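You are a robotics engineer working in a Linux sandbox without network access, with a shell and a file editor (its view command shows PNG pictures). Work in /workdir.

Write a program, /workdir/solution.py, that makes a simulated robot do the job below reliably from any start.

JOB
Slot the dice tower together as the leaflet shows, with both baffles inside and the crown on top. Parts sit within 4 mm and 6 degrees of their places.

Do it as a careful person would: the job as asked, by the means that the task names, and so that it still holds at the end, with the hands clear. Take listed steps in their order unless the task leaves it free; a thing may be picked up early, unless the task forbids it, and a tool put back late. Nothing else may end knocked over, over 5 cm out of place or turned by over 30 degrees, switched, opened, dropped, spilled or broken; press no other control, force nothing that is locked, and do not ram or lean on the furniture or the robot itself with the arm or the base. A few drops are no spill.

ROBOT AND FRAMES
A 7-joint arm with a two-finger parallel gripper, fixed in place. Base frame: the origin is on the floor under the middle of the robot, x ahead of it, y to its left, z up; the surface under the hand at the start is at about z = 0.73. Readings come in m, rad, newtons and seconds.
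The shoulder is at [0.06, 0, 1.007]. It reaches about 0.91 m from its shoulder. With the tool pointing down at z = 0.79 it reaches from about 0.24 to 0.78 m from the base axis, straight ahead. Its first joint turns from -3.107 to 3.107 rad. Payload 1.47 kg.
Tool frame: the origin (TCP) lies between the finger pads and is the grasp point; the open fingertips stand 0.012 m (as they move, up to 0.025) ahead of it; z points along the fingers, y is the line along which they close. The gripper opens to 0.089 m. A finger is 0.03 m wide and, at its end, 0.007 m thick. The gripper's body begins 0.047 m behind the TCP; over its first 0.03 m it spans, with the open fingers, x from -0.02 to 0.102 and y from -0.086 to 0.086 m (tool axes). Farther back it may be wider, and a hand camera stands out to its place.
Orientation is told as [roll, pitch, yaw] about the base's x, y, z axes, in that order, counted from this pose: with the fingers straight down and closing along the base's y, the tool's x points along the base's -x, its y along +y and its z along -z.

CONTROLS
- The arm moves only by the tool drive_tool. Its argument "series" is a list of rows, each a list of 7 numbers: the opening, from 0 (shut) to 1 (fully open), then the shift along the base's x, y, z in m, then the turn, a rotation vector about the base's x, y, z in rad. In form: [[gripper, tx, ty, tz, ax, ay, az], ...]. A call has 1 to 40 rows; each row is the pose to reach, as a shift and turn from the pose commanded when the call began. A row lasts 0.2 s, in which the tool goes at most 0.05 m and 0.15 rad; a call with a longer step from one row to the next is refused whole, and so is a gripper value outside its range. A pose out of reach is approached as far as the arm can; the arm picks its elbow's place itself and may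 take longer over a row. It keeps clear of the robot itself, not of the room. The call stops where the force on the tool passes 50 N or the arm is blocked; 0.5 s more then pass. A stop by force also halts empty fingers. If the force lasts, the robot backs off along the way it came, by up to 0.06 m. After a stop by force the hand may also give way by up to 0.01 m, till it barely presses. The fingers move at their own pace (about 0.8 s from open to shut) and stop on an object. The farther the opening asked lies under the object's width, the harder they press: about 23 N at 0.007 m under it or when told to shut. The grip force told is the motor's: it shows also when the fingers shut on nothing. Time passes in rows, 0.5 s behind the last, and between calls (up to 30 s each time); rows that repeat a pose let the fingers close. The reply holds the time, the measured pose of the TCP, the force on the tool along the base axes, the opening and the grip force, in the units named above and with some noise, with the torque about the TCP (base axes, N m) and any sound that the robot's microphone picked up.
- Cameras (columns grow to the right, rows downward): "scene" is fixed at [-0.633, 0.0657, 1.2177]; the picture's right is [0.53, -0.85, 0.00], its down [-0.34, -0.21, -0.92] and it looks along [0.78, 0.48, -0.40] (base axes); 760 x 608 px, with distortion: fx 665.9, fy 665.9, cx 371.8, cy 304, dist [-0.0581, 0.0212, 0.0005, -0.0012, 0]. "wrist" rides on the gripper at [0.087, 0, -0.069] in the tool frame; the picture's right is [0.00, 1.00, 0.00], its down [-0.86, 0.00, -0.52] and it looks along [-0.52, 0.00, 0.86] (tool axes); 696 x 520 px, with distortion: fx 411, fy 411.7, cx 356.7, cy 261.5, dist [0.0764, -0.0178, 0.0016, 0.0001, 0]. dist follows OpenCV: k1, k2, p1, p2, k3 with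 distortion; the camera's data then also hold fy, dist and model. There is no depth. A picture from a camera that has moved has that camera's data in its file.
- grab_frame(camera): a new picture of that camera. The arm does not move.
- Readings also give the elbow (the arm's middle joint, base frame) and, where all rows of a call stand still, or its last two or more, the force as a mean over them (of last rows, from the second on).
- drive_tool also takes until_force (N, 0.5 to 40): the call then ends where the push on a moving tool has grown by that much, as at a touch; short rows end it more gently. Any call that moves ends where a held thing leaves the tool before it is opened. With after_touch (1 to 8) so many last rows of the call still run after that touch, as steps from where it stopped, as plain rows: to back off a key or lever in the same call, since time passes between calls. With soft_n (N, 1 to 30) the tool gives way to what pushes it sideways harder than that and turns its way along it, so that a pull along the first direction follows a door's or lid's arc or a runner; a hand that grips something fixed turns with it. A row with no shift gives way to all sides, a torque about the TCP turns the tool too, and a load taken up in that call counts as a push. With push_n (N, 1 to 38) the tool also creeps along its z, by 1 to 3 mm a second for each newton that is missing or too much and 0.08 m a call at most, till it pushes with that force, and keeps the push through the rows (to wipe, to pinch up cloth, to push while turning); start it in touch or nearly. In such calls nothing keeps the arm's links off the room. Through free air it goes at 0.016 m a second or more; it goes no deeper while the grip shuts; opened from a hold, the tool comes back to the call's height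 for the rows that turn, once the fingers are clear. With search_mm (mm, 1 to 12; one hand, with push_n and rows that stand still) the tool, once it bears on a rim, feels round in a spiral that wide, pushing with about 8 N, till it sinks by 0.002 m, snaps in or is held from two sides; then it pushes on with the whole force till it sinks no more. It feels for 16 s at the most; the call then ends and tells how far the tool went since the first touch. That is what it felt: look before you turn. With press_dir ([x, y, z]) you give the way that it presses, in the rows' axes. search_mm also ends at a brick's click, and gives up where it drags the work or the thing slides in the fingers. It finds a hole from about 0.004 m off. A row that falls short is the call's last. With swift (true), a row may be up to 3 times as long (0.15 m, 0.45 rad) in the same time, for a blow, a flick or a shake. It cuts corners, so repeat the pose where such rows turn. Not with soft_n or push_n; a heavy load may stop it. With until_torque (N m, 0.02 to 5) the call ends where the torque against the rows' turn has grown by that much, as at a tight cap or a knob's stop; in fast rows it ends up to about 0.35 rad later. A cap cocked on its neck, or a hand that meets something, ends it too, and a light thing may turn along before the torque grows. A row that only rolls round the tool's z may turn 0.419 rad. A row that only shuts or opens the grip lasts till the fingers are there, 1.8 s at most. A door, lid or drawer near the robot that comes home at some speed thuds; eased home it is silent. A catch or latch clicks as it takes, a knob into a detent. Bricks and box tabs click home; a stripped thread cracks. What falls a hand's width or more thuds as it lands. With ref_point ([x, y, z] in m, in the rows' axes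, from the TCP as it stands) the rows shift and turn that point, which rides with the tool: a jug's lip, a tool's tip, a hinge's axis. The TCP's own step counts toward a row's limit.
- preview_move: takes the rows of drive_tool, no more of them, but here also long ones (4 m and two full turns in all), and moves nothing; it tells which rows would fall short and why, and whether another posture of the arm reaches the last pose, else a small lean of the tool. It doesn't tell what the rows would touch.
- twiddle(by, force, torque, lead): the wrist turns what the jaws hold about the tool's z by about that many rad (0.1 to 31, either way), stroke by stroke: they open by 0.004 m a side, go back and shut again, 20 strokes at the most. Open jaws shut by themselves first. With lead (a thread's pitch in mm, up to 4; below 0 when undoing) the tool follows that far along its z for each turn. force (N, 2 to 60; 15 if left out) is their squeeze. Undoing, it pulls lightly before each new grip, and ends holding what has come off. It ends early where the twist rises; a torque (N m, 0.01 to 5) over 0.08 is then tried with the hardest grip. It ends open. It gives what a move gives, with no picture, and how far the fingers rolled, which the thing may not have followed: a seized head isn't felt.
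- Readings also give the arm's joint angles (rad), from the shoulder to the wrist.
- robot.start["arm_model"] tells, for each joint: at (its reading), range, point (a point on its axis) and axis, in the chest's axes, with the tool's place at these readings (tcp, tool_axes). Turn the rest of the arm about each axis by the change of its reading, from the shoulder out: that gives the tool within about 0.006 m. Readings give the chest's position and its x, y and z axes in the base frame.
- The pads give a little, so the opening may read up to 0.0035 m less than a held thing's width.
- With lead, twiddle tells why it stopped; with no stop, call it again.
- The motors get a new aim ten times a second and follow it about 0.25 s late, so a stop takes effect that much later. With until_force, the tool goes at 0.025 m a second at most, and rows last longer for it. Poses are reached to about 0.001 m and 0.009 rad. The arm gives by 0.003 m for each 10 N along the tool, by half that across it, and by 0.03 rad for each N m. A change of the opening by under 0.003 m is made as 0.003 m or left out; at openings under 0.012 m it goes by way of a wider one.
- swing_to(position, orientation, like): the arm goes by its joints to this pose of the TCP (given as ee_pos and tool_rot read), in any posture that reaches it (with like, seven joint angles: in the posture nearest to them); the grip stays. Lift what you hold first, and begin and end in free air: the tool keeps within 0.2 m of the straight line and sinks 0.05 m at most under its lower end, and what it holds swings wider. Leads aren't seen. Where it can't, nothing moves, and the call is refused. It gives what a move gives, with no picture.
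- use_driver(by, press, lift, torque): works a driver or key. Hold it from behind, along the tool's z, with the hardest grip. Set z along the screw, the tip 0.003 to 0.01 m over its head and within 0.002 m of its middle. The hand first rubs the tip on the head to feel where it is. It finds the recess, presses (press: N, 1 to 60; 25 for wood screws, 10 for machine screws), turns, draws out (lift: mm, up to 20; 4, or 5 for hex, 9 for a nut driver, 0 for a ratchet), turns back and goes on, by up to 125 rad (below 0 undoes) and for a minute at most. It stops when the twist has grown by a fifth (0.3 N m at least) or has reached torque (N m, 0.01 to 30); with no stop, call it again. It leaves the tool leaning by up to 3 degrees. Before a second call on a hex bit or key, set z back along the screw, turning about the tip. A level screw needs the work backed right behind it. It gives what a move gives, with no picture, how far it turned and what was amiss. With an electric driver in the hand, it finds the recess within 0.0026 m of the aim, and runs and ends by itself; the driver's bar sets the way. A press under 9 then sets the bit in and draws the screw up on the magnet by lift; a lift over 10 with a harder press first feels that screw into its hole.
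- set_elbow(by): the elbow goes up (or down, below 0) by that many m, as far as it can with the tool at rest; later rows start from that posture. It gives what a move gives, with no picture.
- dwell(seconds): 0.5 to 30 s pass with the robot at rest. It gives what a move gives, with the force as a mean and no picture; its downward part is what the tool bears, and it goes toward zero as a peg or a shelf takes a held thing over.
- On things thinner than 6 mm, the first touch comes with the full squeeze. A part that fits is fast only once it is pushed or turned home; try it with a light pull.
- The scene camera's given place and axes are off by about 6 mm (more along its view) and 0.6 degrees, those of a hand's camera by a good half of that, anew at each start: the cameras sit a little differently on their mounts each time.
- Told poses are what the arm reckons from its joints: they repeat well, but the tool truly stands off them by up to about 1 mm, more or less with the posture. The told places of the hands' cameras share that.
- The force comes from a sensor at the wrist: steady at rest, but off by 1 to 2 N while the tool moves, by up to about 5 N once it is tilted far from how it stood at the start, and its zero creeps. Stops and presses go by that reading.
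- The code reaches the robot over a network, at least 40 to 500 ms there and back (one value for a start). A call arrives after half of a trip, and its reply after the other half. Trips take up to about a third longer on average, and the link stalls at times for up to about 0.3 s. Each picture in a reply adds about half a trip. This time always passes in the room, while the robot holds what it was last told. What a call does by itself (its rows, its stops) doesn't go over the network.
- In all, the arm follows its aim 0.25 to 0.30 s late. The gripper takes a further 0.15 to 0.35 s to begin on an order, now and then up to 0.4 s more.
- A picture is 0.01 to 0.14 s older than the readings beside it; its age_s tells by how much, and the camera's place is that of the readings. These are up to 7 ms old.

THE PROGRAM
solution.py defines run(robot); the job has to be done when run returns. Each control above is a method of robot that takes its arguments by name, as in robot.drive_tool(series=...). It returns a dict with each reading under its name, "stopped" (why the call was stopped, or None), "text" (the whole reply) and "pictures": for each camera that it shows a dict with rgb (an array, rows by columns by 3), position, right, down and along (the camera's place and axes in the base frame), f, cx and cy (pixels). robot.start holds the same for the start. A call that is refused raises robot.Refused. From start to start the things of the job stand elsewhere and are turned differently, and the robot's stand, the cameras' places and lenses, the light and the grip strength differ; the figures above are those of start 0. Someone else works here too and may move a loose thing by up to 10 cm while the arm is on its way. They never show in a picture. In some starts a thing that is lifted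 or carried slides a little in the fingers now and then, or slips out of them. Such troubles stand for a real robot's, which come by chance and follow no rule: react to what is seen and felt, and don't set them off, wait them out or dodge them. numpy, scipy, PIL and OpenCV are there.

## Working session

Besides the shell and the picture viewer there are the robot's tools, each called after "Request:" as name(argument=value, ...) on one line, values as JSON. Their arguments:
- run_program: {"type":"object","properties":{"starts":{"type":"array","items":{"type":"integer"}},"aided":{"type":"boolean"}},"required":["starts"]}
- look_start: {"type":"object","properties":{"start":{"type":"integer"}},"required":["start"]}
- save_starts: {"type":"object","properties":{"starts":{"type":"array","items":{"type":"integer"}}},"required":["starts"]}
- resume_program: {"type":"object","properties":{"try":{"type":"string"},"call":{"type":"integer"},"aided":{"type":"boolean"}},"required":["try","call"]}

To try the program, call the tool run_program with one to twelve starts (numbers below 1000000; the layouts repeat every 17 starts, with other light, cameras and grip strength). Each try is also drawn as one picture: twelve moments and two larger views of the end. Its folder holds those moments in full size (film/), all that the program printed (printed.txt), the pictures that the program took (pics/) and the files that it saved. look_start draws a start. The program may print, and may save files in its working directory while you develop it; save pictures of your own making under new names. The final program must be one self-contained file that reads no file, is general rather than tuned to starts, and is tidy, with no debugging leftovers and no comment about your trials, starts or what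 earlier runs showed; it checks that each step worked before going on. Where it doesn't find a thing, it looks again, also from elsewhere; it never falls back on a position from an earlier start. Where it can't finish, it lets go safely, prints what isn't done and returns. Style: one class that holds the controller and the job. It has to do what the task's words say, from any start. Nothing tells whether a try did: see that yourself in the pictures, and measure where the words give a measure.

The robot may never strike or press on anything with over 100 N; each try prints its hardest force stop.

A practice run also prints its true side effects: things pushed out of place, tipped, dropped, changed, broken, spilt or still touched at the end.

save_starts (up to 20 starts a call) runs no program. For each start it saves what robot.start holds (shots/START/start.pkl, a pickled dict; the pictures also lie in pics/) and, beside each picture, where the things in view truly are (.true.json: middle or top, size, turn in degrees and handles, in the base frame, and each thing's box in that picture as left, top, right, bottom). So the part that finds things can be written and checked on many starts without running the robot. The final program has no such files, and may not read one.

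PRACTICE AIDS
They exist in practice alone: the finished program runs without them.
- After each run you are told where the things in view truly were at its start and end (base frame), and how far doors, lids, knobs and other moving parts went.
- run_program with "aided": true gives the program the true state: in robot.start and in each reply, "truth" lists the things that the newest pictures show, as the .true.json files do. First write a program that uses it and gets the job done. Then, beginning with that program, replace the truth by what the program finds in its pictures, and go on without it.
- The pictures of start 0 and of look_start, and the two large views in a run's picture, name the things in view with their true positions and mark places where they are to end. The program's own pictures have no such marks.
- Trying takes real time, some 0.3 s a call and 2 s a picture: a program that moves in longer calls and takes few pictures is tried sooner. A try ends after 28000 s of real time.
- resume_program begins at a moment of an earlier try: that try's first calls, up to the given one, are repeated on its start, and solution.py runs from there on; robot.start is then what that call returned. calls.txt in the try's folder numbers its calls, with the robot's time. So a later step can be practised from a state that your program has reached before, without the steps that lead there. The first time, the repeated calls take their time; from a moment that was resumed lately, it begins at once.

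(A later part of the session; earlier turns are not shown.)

```bash
cd /workdir/dev; cat src/b_vision.py
```

```text
# ---------------------------------------------------------------- vision

def make_view(picture):
    """A picture with its lens and its camera's pose as the robot tells it."""
    told = pose(*np.multiply(picture["position"], 1e3))
    left, _, right = np.linalg.svd(np.array([picture[axis] for axis in ("right", "down", "along")]).T)
    told[:3, :3] = left @ right
    rgb = np.ascontiguousarray(picture["rgb"][..., :3], np.uint8)
    lens = np.array([[picture["f"], 0, picture["cx"]], [0, picture.get("fy", picture["f"]), picture["cy"]],
                     [0, 0, 1]])
    return SimpleNamespace(rgb=rgb, tones=cv2.GaussianBlur(16 * np.sqrt(rgb, dtype=np.float32), None, 0.6),
                           lens=lens, dist=np.array(picture.get("dist", np.zeros(5)), float),
                           told=told, T=told, tool=None, riders=[])


def project(view, points):
    """The points' pixels, far off the picture for those that the camera doesn't face."""
    local = carry(inv(view.T), points)
    depth = np.maximum(local[..., 2], 1e-3)
    x, y = local[..., 0] / depth, local[..., 1] / depth
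    k1, k2, p1, p2, k3 = view.dist
    r2 = np.minimum(x * x + y * y, 2.0)
    gain = 1 + r2 * (k1 + r2 * (k2 + r2 * k3))
    bent = np.stack([x * gain + 2 * p1 * x * y + p2 * (r2 + 2 * x * x),
                     y * gain + 2 * p2 * x * y + p1 * (r2 + 2 * y * y)], -1)
    return np.where(r2[..., None] < 2.0, bent * np.diag(view.lens)[:2] + view.lens[:2, 2], -1e4)


def sights(view, pixels):
    """Unit rays through the pixels, in the camera's frame."""
    flat = cv2.undistortPoints(np.asarray(pixels, float).reshape(-1, 1, 2), view.lens, view.dist)
    rays = np.c_[flat.reshape(-1, 2), np.ones(len(flat))]
    return rays / norm(rays, axis=1, keepdims=True)


def visible(view, points, others=(), border=5):
    """Which points show in the picture, behind neither the hand nor any of the (shape, pose) pairs."""
    pixels = project(view, points)
    seen = (pixels > border).all(1) & (pixels < np.array(view.rgb.shape[1::-1]) - border).all(1)
    eye = view.T[:3, 3]
    points = points + 0.4 * (eye - points) / norm(eye - points, axis=1, keepdims=True)
    for form, T in [*others, *view.riders]:
        to_local = inv(T)
        starts, end = carry(to_local, points[seen]), carry(to_local, eye)
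        seen[seen] = ~np.any([pierced(solid, starts, end) for solid in form.solids], axis=0)
    return seen


def sample(image, pixels):
    pixels = pixels.astype(np.float32)
    return cv2.remap(image, pixels[..., 0], pixels[..., 1], cv2.INTER_LINEAR,
                     borderMode=cv2.BORDER_REPLICATE)


def chroma(rgb):
    """Red over green, and green over blue, whatever the brightness."""
    red, green, blue = np.moveaxis(rgb.astype(np.float32), -1, 0)
    return (red - green) / (red + green + 8), (green - blue) / (green + blue + 8)


def edge_profiles(view, points, tangents, frame, span):
    """Edge strength across each model edge, in half pixels, and how steps of the frame shift the edge."""
    pixels = project(view, points)
    along = project(view, points + 0.1 * tangents) - pixels
    along /= norm(along, axis=1, keepdims=True) + 1e-12
    across = along[:, ::-1] * [-1, 1]
    line = pixels[:, None] + np.arange(-span - 0.5, span + 0.6, 0.5)[:, None] * across[:, None]
    tones = sum(sample(view.tones, line + shift * along[:, None]) for shift in (-2, -1, 0, 1, 2)) / 5
    strength = norm(tones[:, 2:] - tones[:, :-2], axis=2)
    moved = [project(view, carry(frame @ nudge(0.01 * step) @ inv(frame), points)) for step in np.eye(6)]
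    return strength, np.stack([((m - pixels) * across).sum(1) * 100 for m in moved], 1)


def nearest_edges(strength, expected, span):
    """Where each profile has its best peak near the expected offset, and whether it has one."""
    offsets = np.arange(1, strength.shape[1] - 1) / 2 - span
    before, middle, after = strength[:, :-2], strength[:, 1:-1], strength[:, 2:]
    peaks = (middle >= before) & (middle > after) & (middle > 2.0)
    merit = peaks * np.sqrt(middle) * np.exp(-0.5 * ((offsets - expected[:, None]) / 1.2) ** 2)
    best = np.arange(len(merit)), merit.argmax(1)
    bend = np.minimum(before[best] - 2 * middle[best] + after[best], -1e-6)
    return offsets[best[1]] + 0.25 * (before[best] - after[best]) / bend, middle[best] * (merit[best] > 0.05)


def search_step(strength, slopes, spread, span):
    """The step, within about twice the spread, that lays most model edges on picture edges."""
    random = np.random.default_rng(0)
    keep = random.permutation(len(slopes))[:500]
    merit, slopes = strength[keep] / (strength[keep] + 8), slopes[keep]
    merit[:, [0, -1]] = merit.mean()
    best = np.zeros((1, 6))
    for scale in (1.0, 0.4, 0.15, 0.06):
        steps = np.vstack([best, best[random.integers(len(best), size=2500)]
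                           + random.normal(size=(2500, 6)) * spread * scale])
        columns = np.rint(2 * (steps @ slopes.T + span)).astype(int).clip(0, merit.shape[1] - 1)
        scores = merit[np.arange(len(merit)), columns].mean(1)
        scores -= 0.002 * ((steps / (spread + 1e-9)) ** 2).sum(1)
        best = steps[np.argsort(-scores)[:12]]
    return best[0]


def fit(parts, frame, views, spread, others=(), rounds=3):
    """Moves the (shape, pose) parts as one until their edges lie on those of the pictures.

    The spread tells how far they may be off, along and about the frame's axes. Returns the motion,
    the share of visible edge points that found an edge, and the number of visible points.
    """
    spread = np.array(spread, float)
    motion, total, share, count = np.eye(4), np.zeros(6), 0.0, 0
    for round_ in range(rounds):
        placed = [(form, motion @ T) for form, T in parts]
        points = np.vstack([carry(T, form.points) for form, T in placed])
        tangents = np.vstack([form.tangents @ T[:3, :3].T for form, T in placed])
        span = 40 if round_ == 0 else 6
        data = []
        for view in views:
            rays = points - view.T[:3, 3]
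            seen = visible(view, points, [*placed, *others])
            seen &= norm(np.cross(rays, tangents), axis=1) > 0.1 * norm(rays, axis=1)
            if seen.any():
                data.append(edge_profiles(view, points[seen], tangents[seen], motion @ frame, span))
        count = sum(len(slopes) for _, slopes in data)
        if count < 12:
            return SimpleNamespace(motion=np.eye(4), share=0.0, count=count)
        strength, slopes = (np.vstack(column) for column in zip(*data))
        step = search_step(strength, slopes, spread, span) if round_ == 0 else np.zeros(6)
        stiffness = np.diag(2.0 / (spread + 1e-4) ** 2)
        for _ in range(6):
            found, height = nearest_edges(strength, slopes @ step, span)
            weight = height / (height + 6) / (1 + ((found - slopes @ step) / 0.6) ** 2) ** 2
            step = np.linalg.solve(slopes.T * weight @ slopes + stiffness,
                                   slopes.T * weight @ found - stiffness @ total)
        share = np.mean((np.abs(found - slopes @ step) < 0.8) & (height > 3))
        total += step
        motion = motion @ frame @ nudge(step) @ inv(frame)
    return SimpleNamespace(motion=motion, share=share, count=count)


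def hand_eye(views):
    """The camera's true pose in its told frame, from features that several views share."""
    sift, features, pairs = cv2.SIFT_create(2500, contrastThreshold=0.01), [], []
    for view in views:
        keys, marks = sift.detectAndCompute(cv2.cvtColor(view.rgb, cv2.COLOR_RGB2GRAY), None)
        features.append((sights(view, np.array([key.pt for key in keys]) - 0.25), marks))
    for i, j in itertools.combinations(range(len(views)), 2):
        matches = cv2.BFMatcher().knnMatch(features[i][1], features[j][1], k=2)
        good = [(a.queryIdx, a.trainIdx) for a, b in matches if a.distance < 0.75 * b.distance]
        if len(good) >= 8 and apart(views[i].told, views[j].told)[0] > 30:
            first, second = np.array(good).T
            pairs.append([views[i].told, views[j].told, features[i][0][first], features[j][0][second]])

    def meeting(step, told_a, told_b, rays_a, rays_b):
        A, B = told_a @ nudge(step), told_b @ nudge(step)
        a, b, baseline = rays_a @ A[:3, :3].T, rays_b @ B[:3, :3].T, B[:3, 3] - A[:3, 3]
        normal = np.cross(a, b)
        size = norm(normal, axis=1)
        far_a, far_b = ((np.cross(baseline, ray) * normal).sum(1) / size ** 2 for ray in (b, a))
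        miss = normal @ baseline / size / (np.abs(far_a) + np.abs(far_b)) * 2 * views[0].lens[0, 0]
        return miss, A[2, 3] + far_a * a[:, 2]

    def misses(step):
        return np.concatenate([meeting(step, *pair)[0] for pair in pairs] + [step / [9, 9, 9, 1, 1, 1]])

    step = np.zeros(6)
    for limit in (25, 6, 2.5):
        for pair in pairs:
            miss, height = meeting(step, *pair)
            keep = (np.abs(miss) < limit) & (np.abs(height - TABLE - 100) < 140)
            pair[2:] = pair[2][keep], pair[3][keep]
        step = least_squares(misses, step, loss="soft_l1", f_scale=0.5).x
    return nudge(step), sum(len(pair[2]) for pair in pairs)


def top_view(views, centre, reach, cell, paint, others=()):
    """The mean of paint(rgb) over the views, on a level grid about the centre; 0 where none sees."""
    axis = np.arange(-reach, reach + 1, cell)
    grid = np.stack([*np.meshgrid(axis, axis), np.zeros((len(axis),) * 2)], -1) + centre
    total, count = 0.0, 1e-3
    for view in views:
        seen = visible(view, grid.reshape(-1, 3), others).reshape(grid.shape[:2])
        colours = sample(cv2.GaussianBlur(view.rgb, None, 1.5), project(view, grid))
        total, count = total + paint(colours) * seen, count + seen
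    return (total / count).astype(np.float32), grid


def best_places(image, grid, pattern, size, yaws, count):
    """Level poses at which pattern(x, y) best matches the top view, the best first."""
    cell = grid[0, 1, 0] - grid[0, 0, 0]
    x, y = np.meshgrid(*[np.arange(-(size // cell), size // cell + 1) * cell] * 2)
    places = []
    for yaw in yaws:
        c, s = np.cos(np.radians(yaw)), np.sin(np.radians(yaw))
        stamp = pattern(c * x + s * y, c * y - s * x).astype(np.float32)
        scores = cv2.filter2D(image, -1, stamp / np.abs(stamp).sum(), borderType=cv2.BORDER_CONSTANT)
        at = np.unravel_index(scores.argmax(), scores.shape)
        places.append((float(scores[at]), pose(*grid[at], yaw)))
    chosen = []
    for score, T in sorted(places, key=lambda place: -place[0]):
        if all(np.hypot(*apart(T, other)) > 15 for _, other in chosen):
            chosen.append((score, T))
    return chosen[:count]


def greenness(rgb):
    red, yellow = chroma(rgb)
    return np.clip((yellow - red - 0.07) / 0.04, -1, 1) * (np.abs(red + yellow) < 0.3) * (rgb.max(-1) > 20)


def rectangle(x, y, half_x, half_y):
    return (np.abs(x) < half_x) & (np.abs(y) < half_y)


def contrast(plus, minus):
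    return plus / plus.sum() - minus / minus.sum()


def board_pattern(x, y):
    felt = rectangle(x, y, 300, 180) & ~rectangle(np.abs(x) - 215, y + 30, 60, 125)
    return contrast(felt, rectangle(x, y, 330, 210) & ~felt)


def base_pattern(x, y):
    wood = rectangle(x, y, 112, 56) & ~rectangle(x - 53, y, 51, 48)
    return contrast(wood, rectangle(x, y, 128, 72) & ~wood)


def crown_pattern(x, y):
    wood = rectangle(x, y, 53, 50) & ~rectangle(x, y, 45, 42)
    return contrast(wood, rectangle(x, y, 68, 65) & ~rectangle(x, y, 58, 55) | rectangle(x, y, 36, 33))
```

```bash
cd /workdir/dev; cat src/c_arm.py; cat src/z_dev.py
```

```text
# ---------------------------------------------------------------- the arm's reach and ways

def told_tool(reply):
    T = pose(*np.multiply(reply["ee_pos"], 1e3))
    T[:3, :3] = Rotation.from_euler("xyz", reply["tool_rot"]).as_matrix() @ DOWN
    return T


def pointing_down(T):
    """The tool pose whose fingers run along the pose's -z, with the camera on its -x side."""
    return T @ pose(pitch=180)


def wrist_of(tools):
    """The middle of the wrist, from the shoulder."""
    return tools[..., :3, 3] - 246.8 * tools[..., :3, 2] - SHOULDER


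def reach_margin(tools):
    """How far the tool poses are from a stretched arm, a folded arm and the last joint's stops."""
    axis, wrist = tools[..., :3, 2], wrist_of(tools)
    along = (wrist * axis).sum(-1)
    outward = wrist - along[..., None] * axis
    twist = np.degrees(np.arctan2((tools[..., :3, 1] * outward).sum(-1), (tools[..., :3, 0] * outward).sum(-1)))
    return np.min([648.8 - np.hypot(along, norm(outward, axis=-1) - 76),
                   norm(wrist[..., :2], axis=-1) - 215, 4 * (172 - np.abs(twist))], axis=0)


def coordinates(tool):
    """Place, heading and lean of the tool; a straight line between two never overturns the wrist."""
    lean = np.cross(-UP, tool[:3, 2])
    lean *= np.degrees(np.arccos(np.clip(-tool[2, 2], -1, 1))) / (norm(lean) + 1e-12)
    camera = heading(Rotation.from_rotvec(-lean, degrees=True).apply(tool[:3, 0]))
    outward = heading(wrist_of(tool))
    return np.r_[tool[:3, 3], outward + wrap(camera - outward), lean[:2]]


def tools_at(places):
    """The inverse of coordinates, for many."""
    zero = np.zeros(len(places))
    turn = Rotation.from_rotvec(np.c_[places[:, 4:], zero], degrees=True) * Rotation.from_rotvec(
        np.c_[zero, zero, places[:, 3] - 180], degrees=True)
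    tools = np.tile(np.eye(4), (len(places), 1, 1))
    tools[:, :3, :3], tools[:, :3, 3] = turn.as_matrix() @ DOWN, places[:, :3]
    return tools


def between(a, b, shift, turn, eased=False):
    """Tool poses from coordinates a (left out) to b, in steps of at most shift and turn."""
    steps = max(norm(b[:3] - a[:3]) / shift, (abs(b[3] - a[3]) + norm(b[4:] - a[4:])) / turn)
    count = int(steps * 1.5 + 2 if eased else steps + 1)
    share = np.arange(1, count + 1) / count
    return tools_at(a + np.outer(share * share * (3 - 2 * share) if eased else share, b - a))


def box_distance(points, box):
    excess = np.maximum(box[0] - points, points - box[1])
    return norm(excess.clip(0), axis=-1) + excess.max(-1).clip(None, 0)


def clearance(tools, points, obstacles, limit=40.0):
    """For each tool pose, how near the points that ride with it come to the table or the obstacles."""
    world = (points @ tools[:, :3, :3].transpose(0, 2, 1) + tools[:, None, :3, 3]).astype(np.float32)
    nearest = np.minimum(world[..., 2].min(1) - TABLE, limit)
    for form, T in obstacles:
        hull = carry(T, np.array(list(itertools.product(*form.hull.T))))
        near = ((world > hull.min(0) - limit) & (world < hull.max(0) + limit)).all(-1)
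        if near.any():
            local = carry(inv(T), world[near])
            distance = np.min([box_distance(local, box) for box in form.boxes], axis=0)
            np.minimum.at(nearest, np.nonzero(near)[0], distance)
    return nearest


def find_way(start, goal, points, obstacles, margin, seed=0):
    """Corners of a short way that stays in reach and keeps the margin, or None."""
    random = np.random.default_rng(seed)
    ends = np.array([coordinates(start), coordinates(goal)])
    end_tools = np.array([start, goal])
    end_room = clearance(end_tools, points, obstacles) - 1.5
    least_reach = min(8.0, reach_margin(end_tools).min() - 2)
    nodes = list(ends)
    for end, tool in zip(ends, end_tools):
        for way in (UP, -tool[:3, 2]):
            nodes += [end + np.r_[way * distance, 0, 0, 0] for distance in (25, 60, 110, 170, 240)]
    for _ in range(200):
        along, turned = np.clip(random.uniform(-0.2, 1.2, 2), 0, 1)
        node = ends[0] + (ends[1] - ends[0]) * np.repeat([along, turned], 3)
        nodes.append(node + np.r_[random.normal(0, 60, 2), random.uniform(0, 220), 0, 0, 0])
    nodes = np.array(nodes)

    def free(tools):
        from_ends = norm(tools[:, None, :3, 3] - ends[:, :3], axis=2)
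        needed = np.minimum(margin, (end_room + 0.2 * (from_ends - 25).clip(0)).min(1))
        return (reach_margin(tools) > least_reach) & (clearance(tools, points, obstacles) > needed)

    if free(between(*ends, 10, 4)).all():
        return ends
    nodes = np.vstack([ends, nodes[2:][free(tools_at(nodes[2:]))]])
    cost = norm((nodes[:, None] - nodes) * [1, 1, 1, 1.5, 3, 3], axis=2) + 40
    checked = set()
    for _ in range(400):
        previous = dijkstra(cost, indices=1, return_predecessors=True)[1]
        route = [0]
        while route[-1] > 1 or len(route) == 1:
            route.append(previous[route[-1]])
        if route[-1] < 0:
            return None
        for i, j in zip(route, route[1:]):
            if (i, j) not in checked and not free(between(nodes[i], nodes[j], 10, 4)).all():
                cost[i, j] = cost[j, i] = 0
                break
            checked.add((i, j))
        else:
            return nodes[route]
    return None




# ================= development trailer =================
import time as _time, pickle as _pickle, traceback as _tb, re as _re
_S = dict(n=0, pics=0, fits=[], t0=_time.process_time(), log=None, truth=None)
def _p(*a):
    if _S['log'] is None: _S['log']=open('log.txt','w')
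    print(*a,file=_S['log'],flush=True)
def _show(T): return np.round(np.r_[T[:3,3],Rotation.from_matrix(T[:3,:3]).as_euler('ZYX',degrees=True)],1).tolist()
def _swivel(r):
    T=told_tool(r); w=T[:3,3]-246.8*T[:3,2]-SHOULDER; e=np.array(r['elbow'])*1e3-SHOULDER
    return -cross2(w[:2]/norm(w[:2]),e[:2])
class _Bot:
    def __init__(s, r): s.r=r; s.start=r.start; s.Refused=r.Refused
    def __getattr__(s, k):
        f=getattr(s.r,k)
        def g(**kw):
            _S['n']+=1
            try: r=f(**kw)
            except s.Refused as e:
                _p('  REFUSED',k,str(e)[:300]); raise
            if k=='grab_frame':
                _S['pics']+=1
                for p in r['pictures'].values(): p['n']=_S['pics']
                if r.get('truth'):
                    t=r['truth']; t=t['things'] if isinstance(t,dict) else t
                    now={(x['name'][:11],*[round(c*1e3) for c in x['centre']],x.get('yaw'),x.get('tilt')) for x in t if 'centre' in x}
                    new=now-(_S['truth'] or set()); _S['truth']=now|(_S['truth'] or set())
                    if new: _p('   truth',sorted(new,key=str))
            elif k=='preview_move': _p(f"  #{_S['n']} preview {r['text'][-300:]}")
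            else:
                extra=' '.join(l for l in r['text'].split('\n') if (':' not in l[:16] or 'reach' in l or 'sound' in l) and not l.startswith('joints allow'))
                _p(f"  #{_S['n']} t{r['clock']:.0f} {k if k!='drive_tool' else len(kw['series'])} {kw.get('until_force','')} {np.round(np.array(r['ee_pos'])*1e3,1).tolist()} F{r['ft_force']} w{r['width']*1e3:.1f} J{np.round(r['joint angles'],1).tolist()} sw{_swivel(r):.0f}".replace(', ',' '), r['stopped'] or '', extra[:150])
            return r
        return g
_make_view=make_view
def make_view(p):
    v=_make_view(p); v.n=p.get('n',0); return v
_fit=fit
def fit(parts,frame,views,spread,others=(),**kw):
    r=_fit(parts,frame,views,spread,others,**kw)
    st=[f.name for f in _tb.extract_stack()[:-1] if f.name not in('refit','g','<listcomp>','<genexpr>')]
    names=[_S['names'].get(id(f),'?') for f,_ in parts]
    _p(f"    fit{len(_S['fits'])} {st[-1]} {'+'.join(n[:8] for n in names)} v{[v.n for v in views]} share {r.share:.2f} n {r.count} step {np.round(step_of(inv(frame)@r.motion@frame),2).tolist()}".replace(', ',' '))
    _S['fits'].append(dict(parts=[(_S['names'].get(id(f)),T) for f,T in parts],others=[(_S['names'].get(id(f)),T) for f,T in others],frame=frame,spread=spread,motion=r.motion,kw=kw,
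        views=[dict(n=v.n,T=v.T,told=v.told,tool=v.tool,riders=v.riders) for v in views]))
    return r
_hand_eye=hand_eye
def hand_eye(*a):
    r=_hand_eye(*a); _p('    hand_eye',np.round(step_of(r[0]),2).tolist(),r[1]); return r
def _wrap(name,after=None):
    f=getattr(DiceTower,name,None)
    if f is None: return
    def g(self,*a,**k):
        _p(f"> {name}",*[x.name for x in a if hasattr(x,'kind')],f"cpu {_time.process_time()-_S['t0']:.0f}")
        r=f(self,*a,**k)
        if after: after(self,r,a)
        return r
    setattr(DiceTower,name,g)
def _state(s,r=None,a=None):
    for t in (s.board,s.base,*s.parts):
        if t.T is not None and (t.placed or t.kind in('board','base','crown')): _p('     ',t.name,np.round(step_of(inv(s.base.T@t.seat)@t.T),1).tolist() if t.placed else _show(t.T))
for _n in ('survey','inspect_tower'): _wrap(_n,_state)
_wrap('choose_grip',lambda s,r,a:_p('     grasp',np.round(coordinates(r[0])).tolist(),'goal',_show(r[1])))
for _n in ('site_base','take','set_part','let_go','align','insert','recover','search','move_aside'): _wrap(_n)
_drive=DiceTower.drive
def _d(self,tools,**k):
    r=_drive(self,tools,**k); e=step_of(inv(tools[-1])@self.tool)
    if k or not r or norm(e[:3])>1.2: _p('     arrived' if r else '     NOT ARRIVED',np.round(e,2).tolist())
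    return r
DiceTower.drive=_d
_si=Setback.__init__
def _s2(self,*a): _p('!! SETBACK',*a); _si(self,*a)
Setback.__init__=_s2
def run(robot):
    job=DiceTower(_Bot(robot))
    _S['names']={id(t.shape):t.name for t in (job.board,job.base,*job.parts)}; _S['names'][id(job.leaflet)]='leaflet'
    try: getattr(job,'main',job.build)()
    except Exception:
        _p(_tb.format_exc()); print(_tb.format_exc()[-300:])
        job.robot.grab_frame(camera='wrist'); job.robot.grab_frame(camera='scene')
    finally:
        _pickle.dump(dict(fits=_S['fits'],mount=job.mount,err=job.mount_error),open('fits.pkl','wb'))
        print('cpu %.0f calls %d pics %d'%(_time.process_time()-_S['t0'],_S['n'],_S['pics']))
```

```bash
cd /workdir/dev; cat src/d_job.py
```

```text
# ---------------------------------------------------------------- the job

class Setback(Exception):
    """A step didn't work; the job looks at how things stand and goes on from there."""


class DiceTower:
    def __init__(self, robot):
        self.robot = robot
        self.reply = robot.start
        self.commanded, self.opening = self.tool, 89.0
        self.held, self.grip = None, None
        self.mount = inv(self.tool) @ make_view(robot.start["pictures"]["wrist"]).told
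        self.mount_error = np.eye(4)
        self.rack_colour = (0.0, 0.0)
        self.tower = None
        self.post = (shape(block(-28, 28, -28, 28, 0, 900)), pose(*POST, TABLE))
        self.unknown = [(shape(block(-1500, 1500, -1500, 1500, 0, 270)), pose(z=TABLE)), self.post]
        self.leaflet = shape(block(-330, 330, 220, 450, 0, 130), block(-330, 330, 260, 450, 0, 260))
        self.board = self.thing("board", "board", board_shape())
        self.base = self.thing("base", "base", base_shape())
        top = GROOVE_Z + WALL_HEIGHT
        walls = [self.thing(f"{name} side wall", "wall", wall_shape(), home=pose(215 * side, 80, 210),
                            stages=(62, 26), lift=30) for name, side in (("left", -1), ("right", 1))]
        baffles = [self.thing(f"{name} baffle", "baffle", baffle_shape(), home=pose(215 * side, -102, 42, 90),
                              seat=pose(TOWER_X + SLOT_ENDS[side][0], 0, GROOVE_Z + SLOT_ENDS[side][1],
                                        pitch=side * (90 - SLOPE)) @ pose(z=24, yaw=90),
                              stages=(78, 54), lift=30) for name, side in (("upper", -1), ("lower", 1))]
        panels = [self.thing(f"{name} end panel", "panel", panel_shape(height),
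                             home=pose(215 * side, 10, height, 90), seat=pose(TOWER_X + 35 * side, 0, top, 90),
                             stages=(height + 12, 44), lift=30)
                  for name, side, height in (("blue", -1, 187), ("red", 1, 135))]
        self.crown = self.thing("crown", "crown", crown_shape(), seat=pose(TOWER_X, 0, top - 12),
                                stages=(34, 20), lift=45)
        self.walls, self.plates = walls, walls + baffles + panels
        self.parts = self.plates + [self.crown]

    @staticmethod
    def thing(name, kind, form, **more):
        return SimpleNamespace(name=name, kind=kind, shape=form, T=None, placed=False, **more)

    @property
    def tool(self):
        return told_tool(self.reply)

    def scenery(self, *without):
        """Shape and pose of everything that is known to stand about."""
        if self.board.T is None:
            return self.unknown
        things = [t for t in (self.board, self.base, *self.parts)
                  if t.T is not None and not any(t is other for other in (self.held, *without))]
        return [(t.shape, t.T) for t in things] + [(self.leaflet, self.board.T), self.post]

    def outline(self, opening=None, load=None, grip=None):
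        """Points on the hand and on what it holds, in the tool's frame."""
        if opening is None:
            opening, load, grip = self.reply["width"] * 1e3, self.held, self.grip
        points = skin([bounds(solid) for solid in hand_solids(opening)], 11)
        return points if load is None else np.vstack([points, carry(grip, skin(load.shape.boxes, 11))])

    # ---- moving

    def rows(self, tools):
        now = self.commanded
        turns = Rotation.from_matrix(tools[:, :3, :3] @ now[:3, :3].T).as_rotvec()
        return np.c_[np.full(len(tools), self.opening / 89), (tools[:, :3, 3] - now[:3, 3]) / 1e3, turns].tolist()

    def drive(self, tools, **limits):
        """Runs through the tool poses; tells whether it came to the last."""
        for part in np.array_split(tools, -(-len(tools) // 40)):
            self.reply = self.robot.drive_tool(series=self.rows(part), **limits)
            distance, angle = apart(self.tool, part[-1])
            arrived = not self.reply["stopped"] and distance < 4 and angle < 2
            # The commanded pose is only known by reckoning, so it is kept drawn toward the measured one.
            self.commanded = self.tool @ nudge(step_of(inv(self.tool) @ part[-1]) * 0.6 * arrived)
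            self.check_load()
            if not arrived:
                return False
        return True

    def check_load(self):
        if self.held is not None and self.reply["width"] < 0.002:
            lost, self.held = self.held, None
            raise Setback(f"the {lost.name} slipped out of the fingers")

    def glide(self, goal, speed=60.0, **limits):
        """A straight move at about that many mm a second."""
        tools = between(coordinates(self.tool), coordinates(goal), speed / 5, 4, eased=not limits)
        return self.drive(np.array([*tools, goal]), **limits)

    def travel(self, goal):
        """Goes to the tool pose by a way that keeps the hand and its load clear of everything."""
        for attempt, margin in enumerate((22, 16, 12, 8)):
            way = find_way(self.tool, goal, self.outline(), self.scenery(), margin, attempt)
            if way is None:
                continue
            shift, turn = (45, 8) if self.held is None else (30, 6)
            tools = np.vstack([between(a, b, shift, turn, eased=True) for a, b in zip(way, way[1:])])
            if self.drive(np.array([*tools, goal])):
                return
        raise Setback("the arm found no way to a pose")

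    def place_elbow(self, tools):
        """Swings the elbow out if the tool poses lie behind the post, and back up if they don't."""
        behind = max(heading(wrist_of(tool)) for tool in tools) > 103
        joints = self.reply["joint angles"]
        swung = joints[1] * np.sin(joints[2])
        if (joints[1] > 0 and swung > 0.35) if behind else abs(swung) < 0.25:
            return
        self.travel(tools_at(np.array([[*(SHOULDER + [40, 560, 90]), np.clip(coordinates(self.tool)[3], 0, 170), 0, 0]]))[0])
        like = [0.7, 0.5, 1.2, 1.2, -0.5, 1.7] if behind else [1.5, 0.3, 0.0, 1.3, 0.0, 1.6]
        self.reply = self.robot.swing_to(position=list(self.reply["ee_pos"]), orientation=list(self.reply["tool_rot"]),
                                         like=[*like, self.reply["joint angles"][6]])
        self.commanded = self.tool

    def set_opening(self, opening):
        self.opening = opening
        self.drive(np.array([self.commanded] * 3))

    # ---- looking

    def snap(self):
        view = make_view(self.robot.grab_frame(camera="wrist")["pictures"]["wrist"])
        view.T, view.tool = view.told @ self.mount_error, view.told @ inv(self.mount)
        view.riders = [(shape(*finger_solids(self.reply["width"] * 1e3)), view.tool)]
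        if self.held is not None:
            view.riders.append((self.held.shape, view.tool @ self.grip))
        return view

    def look(self, point, distance, bearing, elevation):
        """A picture of the point from about that side; bearing 0 is the robot's side."""
        toward = heading(SHOULDER - point) + bearing
        now, choices = coordinates(self.tool), []
        for aside, higher, farther in itertools.product((0, -15, 15, -35, 35), (0, 10, 22), (0, 50, 110)):
            sight = pose(*point, toward + aside, -min(elevation + higher, 89)) @ pose(distance + farther, pitch=-90)
            for roll in range(0, 360, 15):
                tool = sight @ pose(yaw=roll) @ inv(self.mount)
                place = coordinates(tool)
                cost = (norm(place[4:]) + 0.08 * abs(place[3] - now[3]) + abs(aside) + 1.5 * higher + farther / 4)
                if reach_margin(tool) > 30 and norm(place[4:]) < 50 and heading(wrist_of(tool)) < 108:
                    choices.append((cost, tool))
        outline, scenery = self.outline(), self.scenery()
        for _, tool in sorted(choices, key=lambda choice: choice[0]):
            if clearance(tool[None], outline, scenery)[0] > 28:
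                if self.held is None and heading(wrist_of(tool)) > 103:
                    self.place_elbow([tool])
                self.travel(tool)
                return self.snap()
        raise Setback("there is no place to look from")

    def refit(self, things, views, spread, frame=None, least=0.5):
        """Fits the things, as one, to the views; they keep their poses unless they are seen well."""
        result = fit([(t.shape, t.T) for t in things], things[0].T if frame is None else frame, views, spread,
                     self.scenery(*things))
        result.good = result.share > least and result.count > 40
        if result.good:
            for t in things:
                t.T = result.motion @ t.T
        return result

    def survey(self):
        """Finds the board, calibrates the hand's camera over it and finds everything on it."""
        self.set_opening(89)
        views = [make_view(picture) for picture in self.robot.start["pictures"].values()]
        centre = self.rough_board(views)
        outward = heading(centre - SHOULDER) - 90
        views = [self.look(carry(pose(*centre, outward), np.array([x, y, 0])), *where) for x, y, *where in (
            (110, 0, 400, 100, 72), (0, 0, 530, 0, 85), (-50, -40, 420, 45, 58), (50, 40, 440, -45, 58),
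            (-110, 0, 400, -100, 72))]
        self.calibrate(views)
        image, grid = top_view(views, centre, 520, 5, greenness)
        self.board.T = best_places(image, grid, board_pattern, 400, outward + np.arange(-88, 90, 2), 1)[0][1]
        if not self.refit([self.board], views, (6, 6, 1, 0.05, 0.05, 1.5), least=0.35).good:
            raise Setback("the board wasn't found")
        for plate in self.plates:
            plate.T = self.board.T @ plate.home
        self.refit([self.board, *self.plates], views, (2, 2, 1, 0.05, 0.05, 0.4))
        racks = carry(self.board.T, np.array([[[x, y, 16] for x in (-175, 175) for y in range(-140, 60, 10)]]))
        colours = np.vstack([sample(view.rgb, project(view, racks))[0][visible(view, racks[0], self.scenery())]
                             for view in views])
        self.rack_colour = chroma(np.median(colours, axis=0))
        for thing in (self.base, self.crown):
            self.find(thing, views)
        views += [self.look(thing.T[:3, 3], 290, bearing, 55)
                  for thing, bearing in ((self.base, -60), (self.crown, 180), (self.base, 60))]
        self.calibrate(views)
        self.refit([self.board, *self.plates], views, (2, 2, 2, 0.05, 0.05, 0.4))
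        for thing in (self.base, self.crown):
            self.find(thing, views)

    def calibrate(self, views):
        self.mount_error, _ = hand_eye(views)
        for view in views:
            view.T = view.told @ self.mount_error

    def rough_board(self, views):
        image, grid = top_view(views, np.r_[SHOULDER[:2], FELT], 1000, 10, lambda rgb: greenness(rgb).clip(0))
        return best_places(image, grid, lambda x, y: rectangle(x, y, 300, 180), 360, range(0, 180, 15), 1)[0][1][:3, 3]

    def brownness(self, rgb):
        red = chroma(rgb)[0] - self.rack_colour[0]
        return np.clip((red - 0.02) / 0.05, -1, 1) * (red < 0.3)

    def find(self, thing, views):
        """Searches the views for the base or the crown, anywhere on and about the board."""
        pattern, level, turns, spread = ((base_pattern, 30, 360, (4, 4, 0.5, 0.05, 0.05, 2.5)) if thing is self.base
                                         else (crown_pattern, 20, 90, (3, 3, 3, 4, 4, 3)))
        others = self.scenery(thing)
        image, grid = top_view(views, self.board.T[:3, 3] + UP * level, 420, 3, self.brownness, others)
        results = []
        for score, T in best_places(image, grid, pattern, 150, range(0, turns, 4), 3):
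            for turn in ((0,) if thing is self.base else (0, 90)):
                guess = T @ pose(z=-level, yaw=turn)
                for _ in range(2):
                    result = fit([(thing.shape, guess)], guess, views, spread, others)
                    guess = result.motion @ guess
                results.append((result.share * (score > 0.25) * (result.count > 100), guess))
        share, T = max(results, key=lambda result: result[0])
        if share < 0.45:
            raise Setback(f"the {thing.name} wasn't found")
        thing.T = T

    def inspect_tower(self):
        """Measures the base and what stands in it; returns the views."""
        placed = [part for part in self.parts if part.placed]
        point = carry(self.base.T, np.array([TOWER_X, 0, 135] if placed else [-25, 0, 30]))
        side = np.sign(self.reply["joint angles"][6]) or 1
        views = [self.look(point, 290 if placed else 270, side * bearing, 48) for bearing in (40, 120)]
        if not self.refit([self.base], views, (3, 3, 0.7, 0.1, 0.1, 1.5), least=0.45).good:
            raise Setback("the base isn't where it was")
        self.tower = self.base.T
        for part in placed:
            part.T = self.base.T @ part.seat
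        for part in placed:
            seen = self.refit([part], views, (1.5, 1.5, 3, 0.7, 0.7, 0.7), least=0.4)
            distance, angle = apart(self.base.T @ part.seat, part.T)
            part.placed = not seen.good or (distance < 4 and angle < 4)
        self.measure_walls(views)
        return views

    def measure_walls(self, views):
        if all(wall.placed for wall in self.walls):
            foot = self.base.T @ pose(TOWER_X, 0, GROOVE_Z)
            walls = [(wall.shape, self.base.T @ wall.seat) for wall in self.walls]
            result = fit(walls, foot, views, (0.7, 0.5, 0.7, 0.6, 0.4, 0.3), self.scenery(*self.walls))
            self.tower = result.motion @ self.base.T

    # ---- choosing grips and the place to build

    def grips(self, thing):
        """Ways to hold the thing: (cost, the tool's pose in the thing's frame)."""
        if thing.kind == "base":
            return [(abs(lean), pointing_down(pose(-58, 0, 52, turn, lean)))
                    for turn in (0, 180) for lean in (0, 12, -12)]
        if thing.kind == "crown":
            return [(abs(lean), pointing_down(pose(yaw=side) @ pose(0, 49 if side % 180 else 46, 38 + abs(lean) / 4,
                                                                   turn, lean)))
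                    for side in (0, 90, 180, 270) for turn in (0, 180) for lean in (0, 10, -10)]
        if thing.kind == "baffle":
            return [(0, pointing_down(pose(0, 0, 3, turn))) for turn in (0, 180)]
        return [(abs(lean) * (1 if lean > 0 else 2), pointing_down(pose(yaw=turn) @ pose(-lean / 4, 0, abs(lean) / 8 - 4, pitch=lean)))
                for turn in (0, 180) for lean in (0, 8, 16, 24, 32, -8)]

    def seats(self, part, tower):
        turns = (0, 180) if part.kind != "wall" else (0,)
        return [tower @ part.seat @ pose(yaw=turn) for turn in turns]

    def ease(self, tools, opening, obstacles):
        """The lesser of the room about the hand and the reach to spare, up to 25."""
        tools = np.array(tools)
        reach = reach_margin(tools).min()
        return reach if reach < 0 else min(25, reach, clearance(tools, self.outline(opening), obstacles).min())

    def choose_grip(self, thing, goals, stages, lift):
        """The grip and the goal pose that are easiest at the thing's place and at the goal."""
        here = self.scenery(thing, self.board)
        there = self.scenery(thing, *[part for part in self.parts if part.placed], self.base)
        if thing.kind == "wall":
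            there = self.scenery(thing)
        choices = []
        for cost, grasp in self.grips(thing):
            taking = self.ease([thing.T @ pose(z=up) @ grasp for up in (0, lift + 15)], self.gape(thing), here)
            for goal in goals:
                setting = self.ease([goal @ pose(z=up) @ grasp for up in (0, *stages)], self.gape(thing), there)
                choices.append((min(taking, setting), cost, grasp, goal))
        ease, _, grasp, goal = max(choices, key=lambda choice: choice[0] - 0.25 * choice[1])
        if ease < 3:
            raise Setback(f"the {thing.name} can't be taken and set within reach")
        return grasp, goal

    @staticmethod
    def gape(thing):
        return 86 if thing.kind == "base" else 18

    def building_ease(self, T):
        """How easily the hand gets at the baffles' slots and the tower's top with the base there."""
        racked = [(part.shape, part.T) for part in self.plates if part.kind == "panel" and not part.placed]
        racked.append((self.leaflet, self.board.T))
        eases = []
        for part in self.parts:
            if not part.placed and part.kind != "wall":
                grasps = [grasp for cost, grasp in self.grips(part) if cost in (0, 16)]
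                stages = (0, 40, 80) if part.kind == "baffle" else (part.stages[0] + 10,)
                ways = [np.array([T @ part.seat @ pose(z=up) @ grasp for up in stages]) for grasp in grasps]
                tools = max(ways, key=lambda way: reach_margin(way).min())
                eases.append(self.ease(tools, 18, racked) if part.kind == "baffle" else reach_margin(tools).min())
        return min(eases)

    def site_base(self):
        """Moves the base to where the tower can be built, unless it stands at such a place."""
        if self.building_ease(self.base.T) > 12:
            return
        footprint, obstacles = skin([[(-112, -56, 10), (112, 56, 34)]]), self.scenery(self.base)
        racks = shape(*self.board.shape.solids[1:])
        obstacles = [(racks if form is self.board.shape else form, T) for form, T in obstacles]
        sites = []
        for x, y, turn, skew in itertools.product(range(-30, 31, 15), range(-110, 71, 15), (0, 180), (0, -14, 14)):
            T = self.board.T @ pose(x, y, 0, turn + skew)
            room = clearance((pose(z=50) @ T)[None], footprint, [(form, pose(z=50) @ P) for form, P in obstacles])[0]
            if room > 10:
                distance, angle = apart(self.base.T, T)
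                crown = norm((T @ self.crown.seat)[:2, 3] - self.crown.T[:2, 3])
                merit = min(self.building_ease(T), 20) + min(room, 20) / 3 + min(crown, 160) / 15
                sites.append((merit - distance / 25 - angle / 30, T))
        if not sites:
            raise Setback("there is no room for the base")
        grasp, site = self.choose_grip(self.base, [max(sites, key=lambda site: site[0])[1]], (50,), 50)
        self.place_elbow([self.base.T @ grasp, site @ grasp])
        self.take(self.base, grasp, 50)
        self.travel(pose(z=50) @ site @ inv(self.grip))
        self.measure_load(self.snap())
        self.glide(pose(z=12) @ site @ inv(self.grip), 25, until_force=8)
        self.glide(pose(z=-0.5) @ site @ inv(self.grip), 8, until_force=8)
        self.let_go(60)

    # ---- taking and setting

    def take(self, thing, grasp, lift):
        self.set_opening(self.gape(thing))
        self.travel(thing.T @ grasp @ pose(z=-55))
        spread = (2, 2, 1, 1.5, 1.5, 1.5) if thing is self.crown else (1, 1.5, 0.5, 0.5, 0.1, 0.7)
        if not self.refit([thing], [self.snap()], spread, least=0.4).good:
            raise Setback(f"the {thing.name} isn't where it was")
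        self.glide(thing.T @ grasp @ pose(z=-42))
        if not self.glide(thing.T @ grasp, 25, until_force=5):
            self.glide(thing.T @ grasp @ pose(z=-55))
            raise Setback(f"the fingers met something on their way to the {thing.name}")
        self.set_opening(0)
        if abs(self.reply["width"] * 1e3 - (65 if thing is self.base else 6)) > 3.8:
            self.set_opening(self.gape(thing))
            self.glide(thing.T @ grasp @ pose(z=-55))
            raise Setback(f"the fingers didn't get the {thing.name}")
        self.held, self.grip, thing.placed = thing, inv(grasp), False
        self.glide(self.tool @ self.grip @ pose(z=lift) @ grasp, 30)
        self.measure_load(self.snap())

    def measure_load(self, view):
        """Measures how the held thing sits in the fingers; it may have slid between them."""
        load, T = self.held, view.tool @ self.grip
        alone = SimpleNamespace(**{**vars(view), "riders": view.riders[:1]})
        frame = view.tool @ pose(z=12)
        result = fit([(load.shape, T)], frame, [alone], (3, 0.5, 4, 0.7, 2, 0.5))
        if result.share > 0.45:
            self.grip = inv(view.tool) @ result.motion @ T
        view.riders = [view.riders[0], (load.shape, view.tool @ self.grip)]

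    def let_go(self, distance):
        thing, self.held = self.held, None
        thing.T = self.tool @ self.grip
        self.set_opening(self.gape(thing))
        back = thing.T[:3, 2] * distance
        self.glide(pose(*back) @ self.tool, 40)

    def align(self, part):
        """Measures the held part and the tower in one picture."""
        view = self.snap()
        self.measure_load(view)
        standing = [self.base] if part.kind == "wall" else [p for p in self.plates if p.placed]
        seen = self.refit(standing, [view], (1.2, 1.2, 0.6, 0.1, 0.1, 0.4), self.tower @ part.seat, 0.4)
        if seen.good:
            self.tower = seen.motion @ self.tower
        return seen.good

    def insert(self, part):
        """Slides the held part home, stage by stage; where it catches, tries a little to the side."""
        def aim(stage, aside=(0, 0)):
            return self.tower @ part.seat @ pose(*aside, stage) @ inv(self.grip)

        for stage, following in zip(part.stages, (*part.stages[1:], 0)):
            for aside in ((0, 0), (0, 0), (1.2, 0), (-1.2, 0), (0, 1.2), (0, -1.2)):
                if not self.align(part) and stage == part.stages[0]:
                    raise Setback("the tower isn't where it was")
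                self.glide(aim(stage, aside), 20)
                self.glide(aim(max(following, stage - 30), aside), 6, until_force=7)
                if apart(self.tool, aim(max(following, stage - 30)))[0] < 3:
                    self.glide(aim(following), 15, until_force=7)
                if apart(self.tool, aim(following))[0] < 3:
                    break
                self.glide(aim(stage, aside), 20)
            else:
                raise Setback(f"the {part.name} doesn't go in")

    def set_part(self, part):
        if part.kind == "wall":
            taken = [np.sign(wall.seat[1, 3]) for wall in self.walls if wall.placed]
            far = np.sign((self.base.T[:3, 3] - SHOULDER) @ self.base.T[:3, 1])
            part.seat = pose(TOWER_X, WALL_Y * (-taken[0] if taken else far), GROOVE_Z + WALL_HEIGHT)
        if part.kind == "baffle" and not any(p.placed for p in self.plates if p.kind == "baffle"):
            other, = [p for p in self.plates if p.kind == "baffle" and p is not part]
            if ((self.tower @ part.seat)[:2, 2] @ (other.T - part.T)[:2, 3]) > 0:
                part.T, other.T = other.T, part.T
        grasp, goal = self.choose_grip(part, self.seats(part, self.tower), part.stages, part.lift)
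        part.seat = inv(self.tower) @ goal
        self.place_elbow([part.T @ grasp, goal @ pose(z=part.stages[0]) @ grasp])
        self.take(part, grasp, part.lift)
        self.travel(goal @ pose(z=part.stages[0] + 8) @ inv(self.grip))
        self.insert(part)
        self.let_go(60 if part.kind == "baffle" else 45)
        part.placed = True

    def build(self):
        self.survey()
        self.site_base()
        for part in self.parts:
            self.inspect_tower()
            self.set_part(part)
        self.inspect_tower()


def run(robot):
    DiceTower(robot).build()
```

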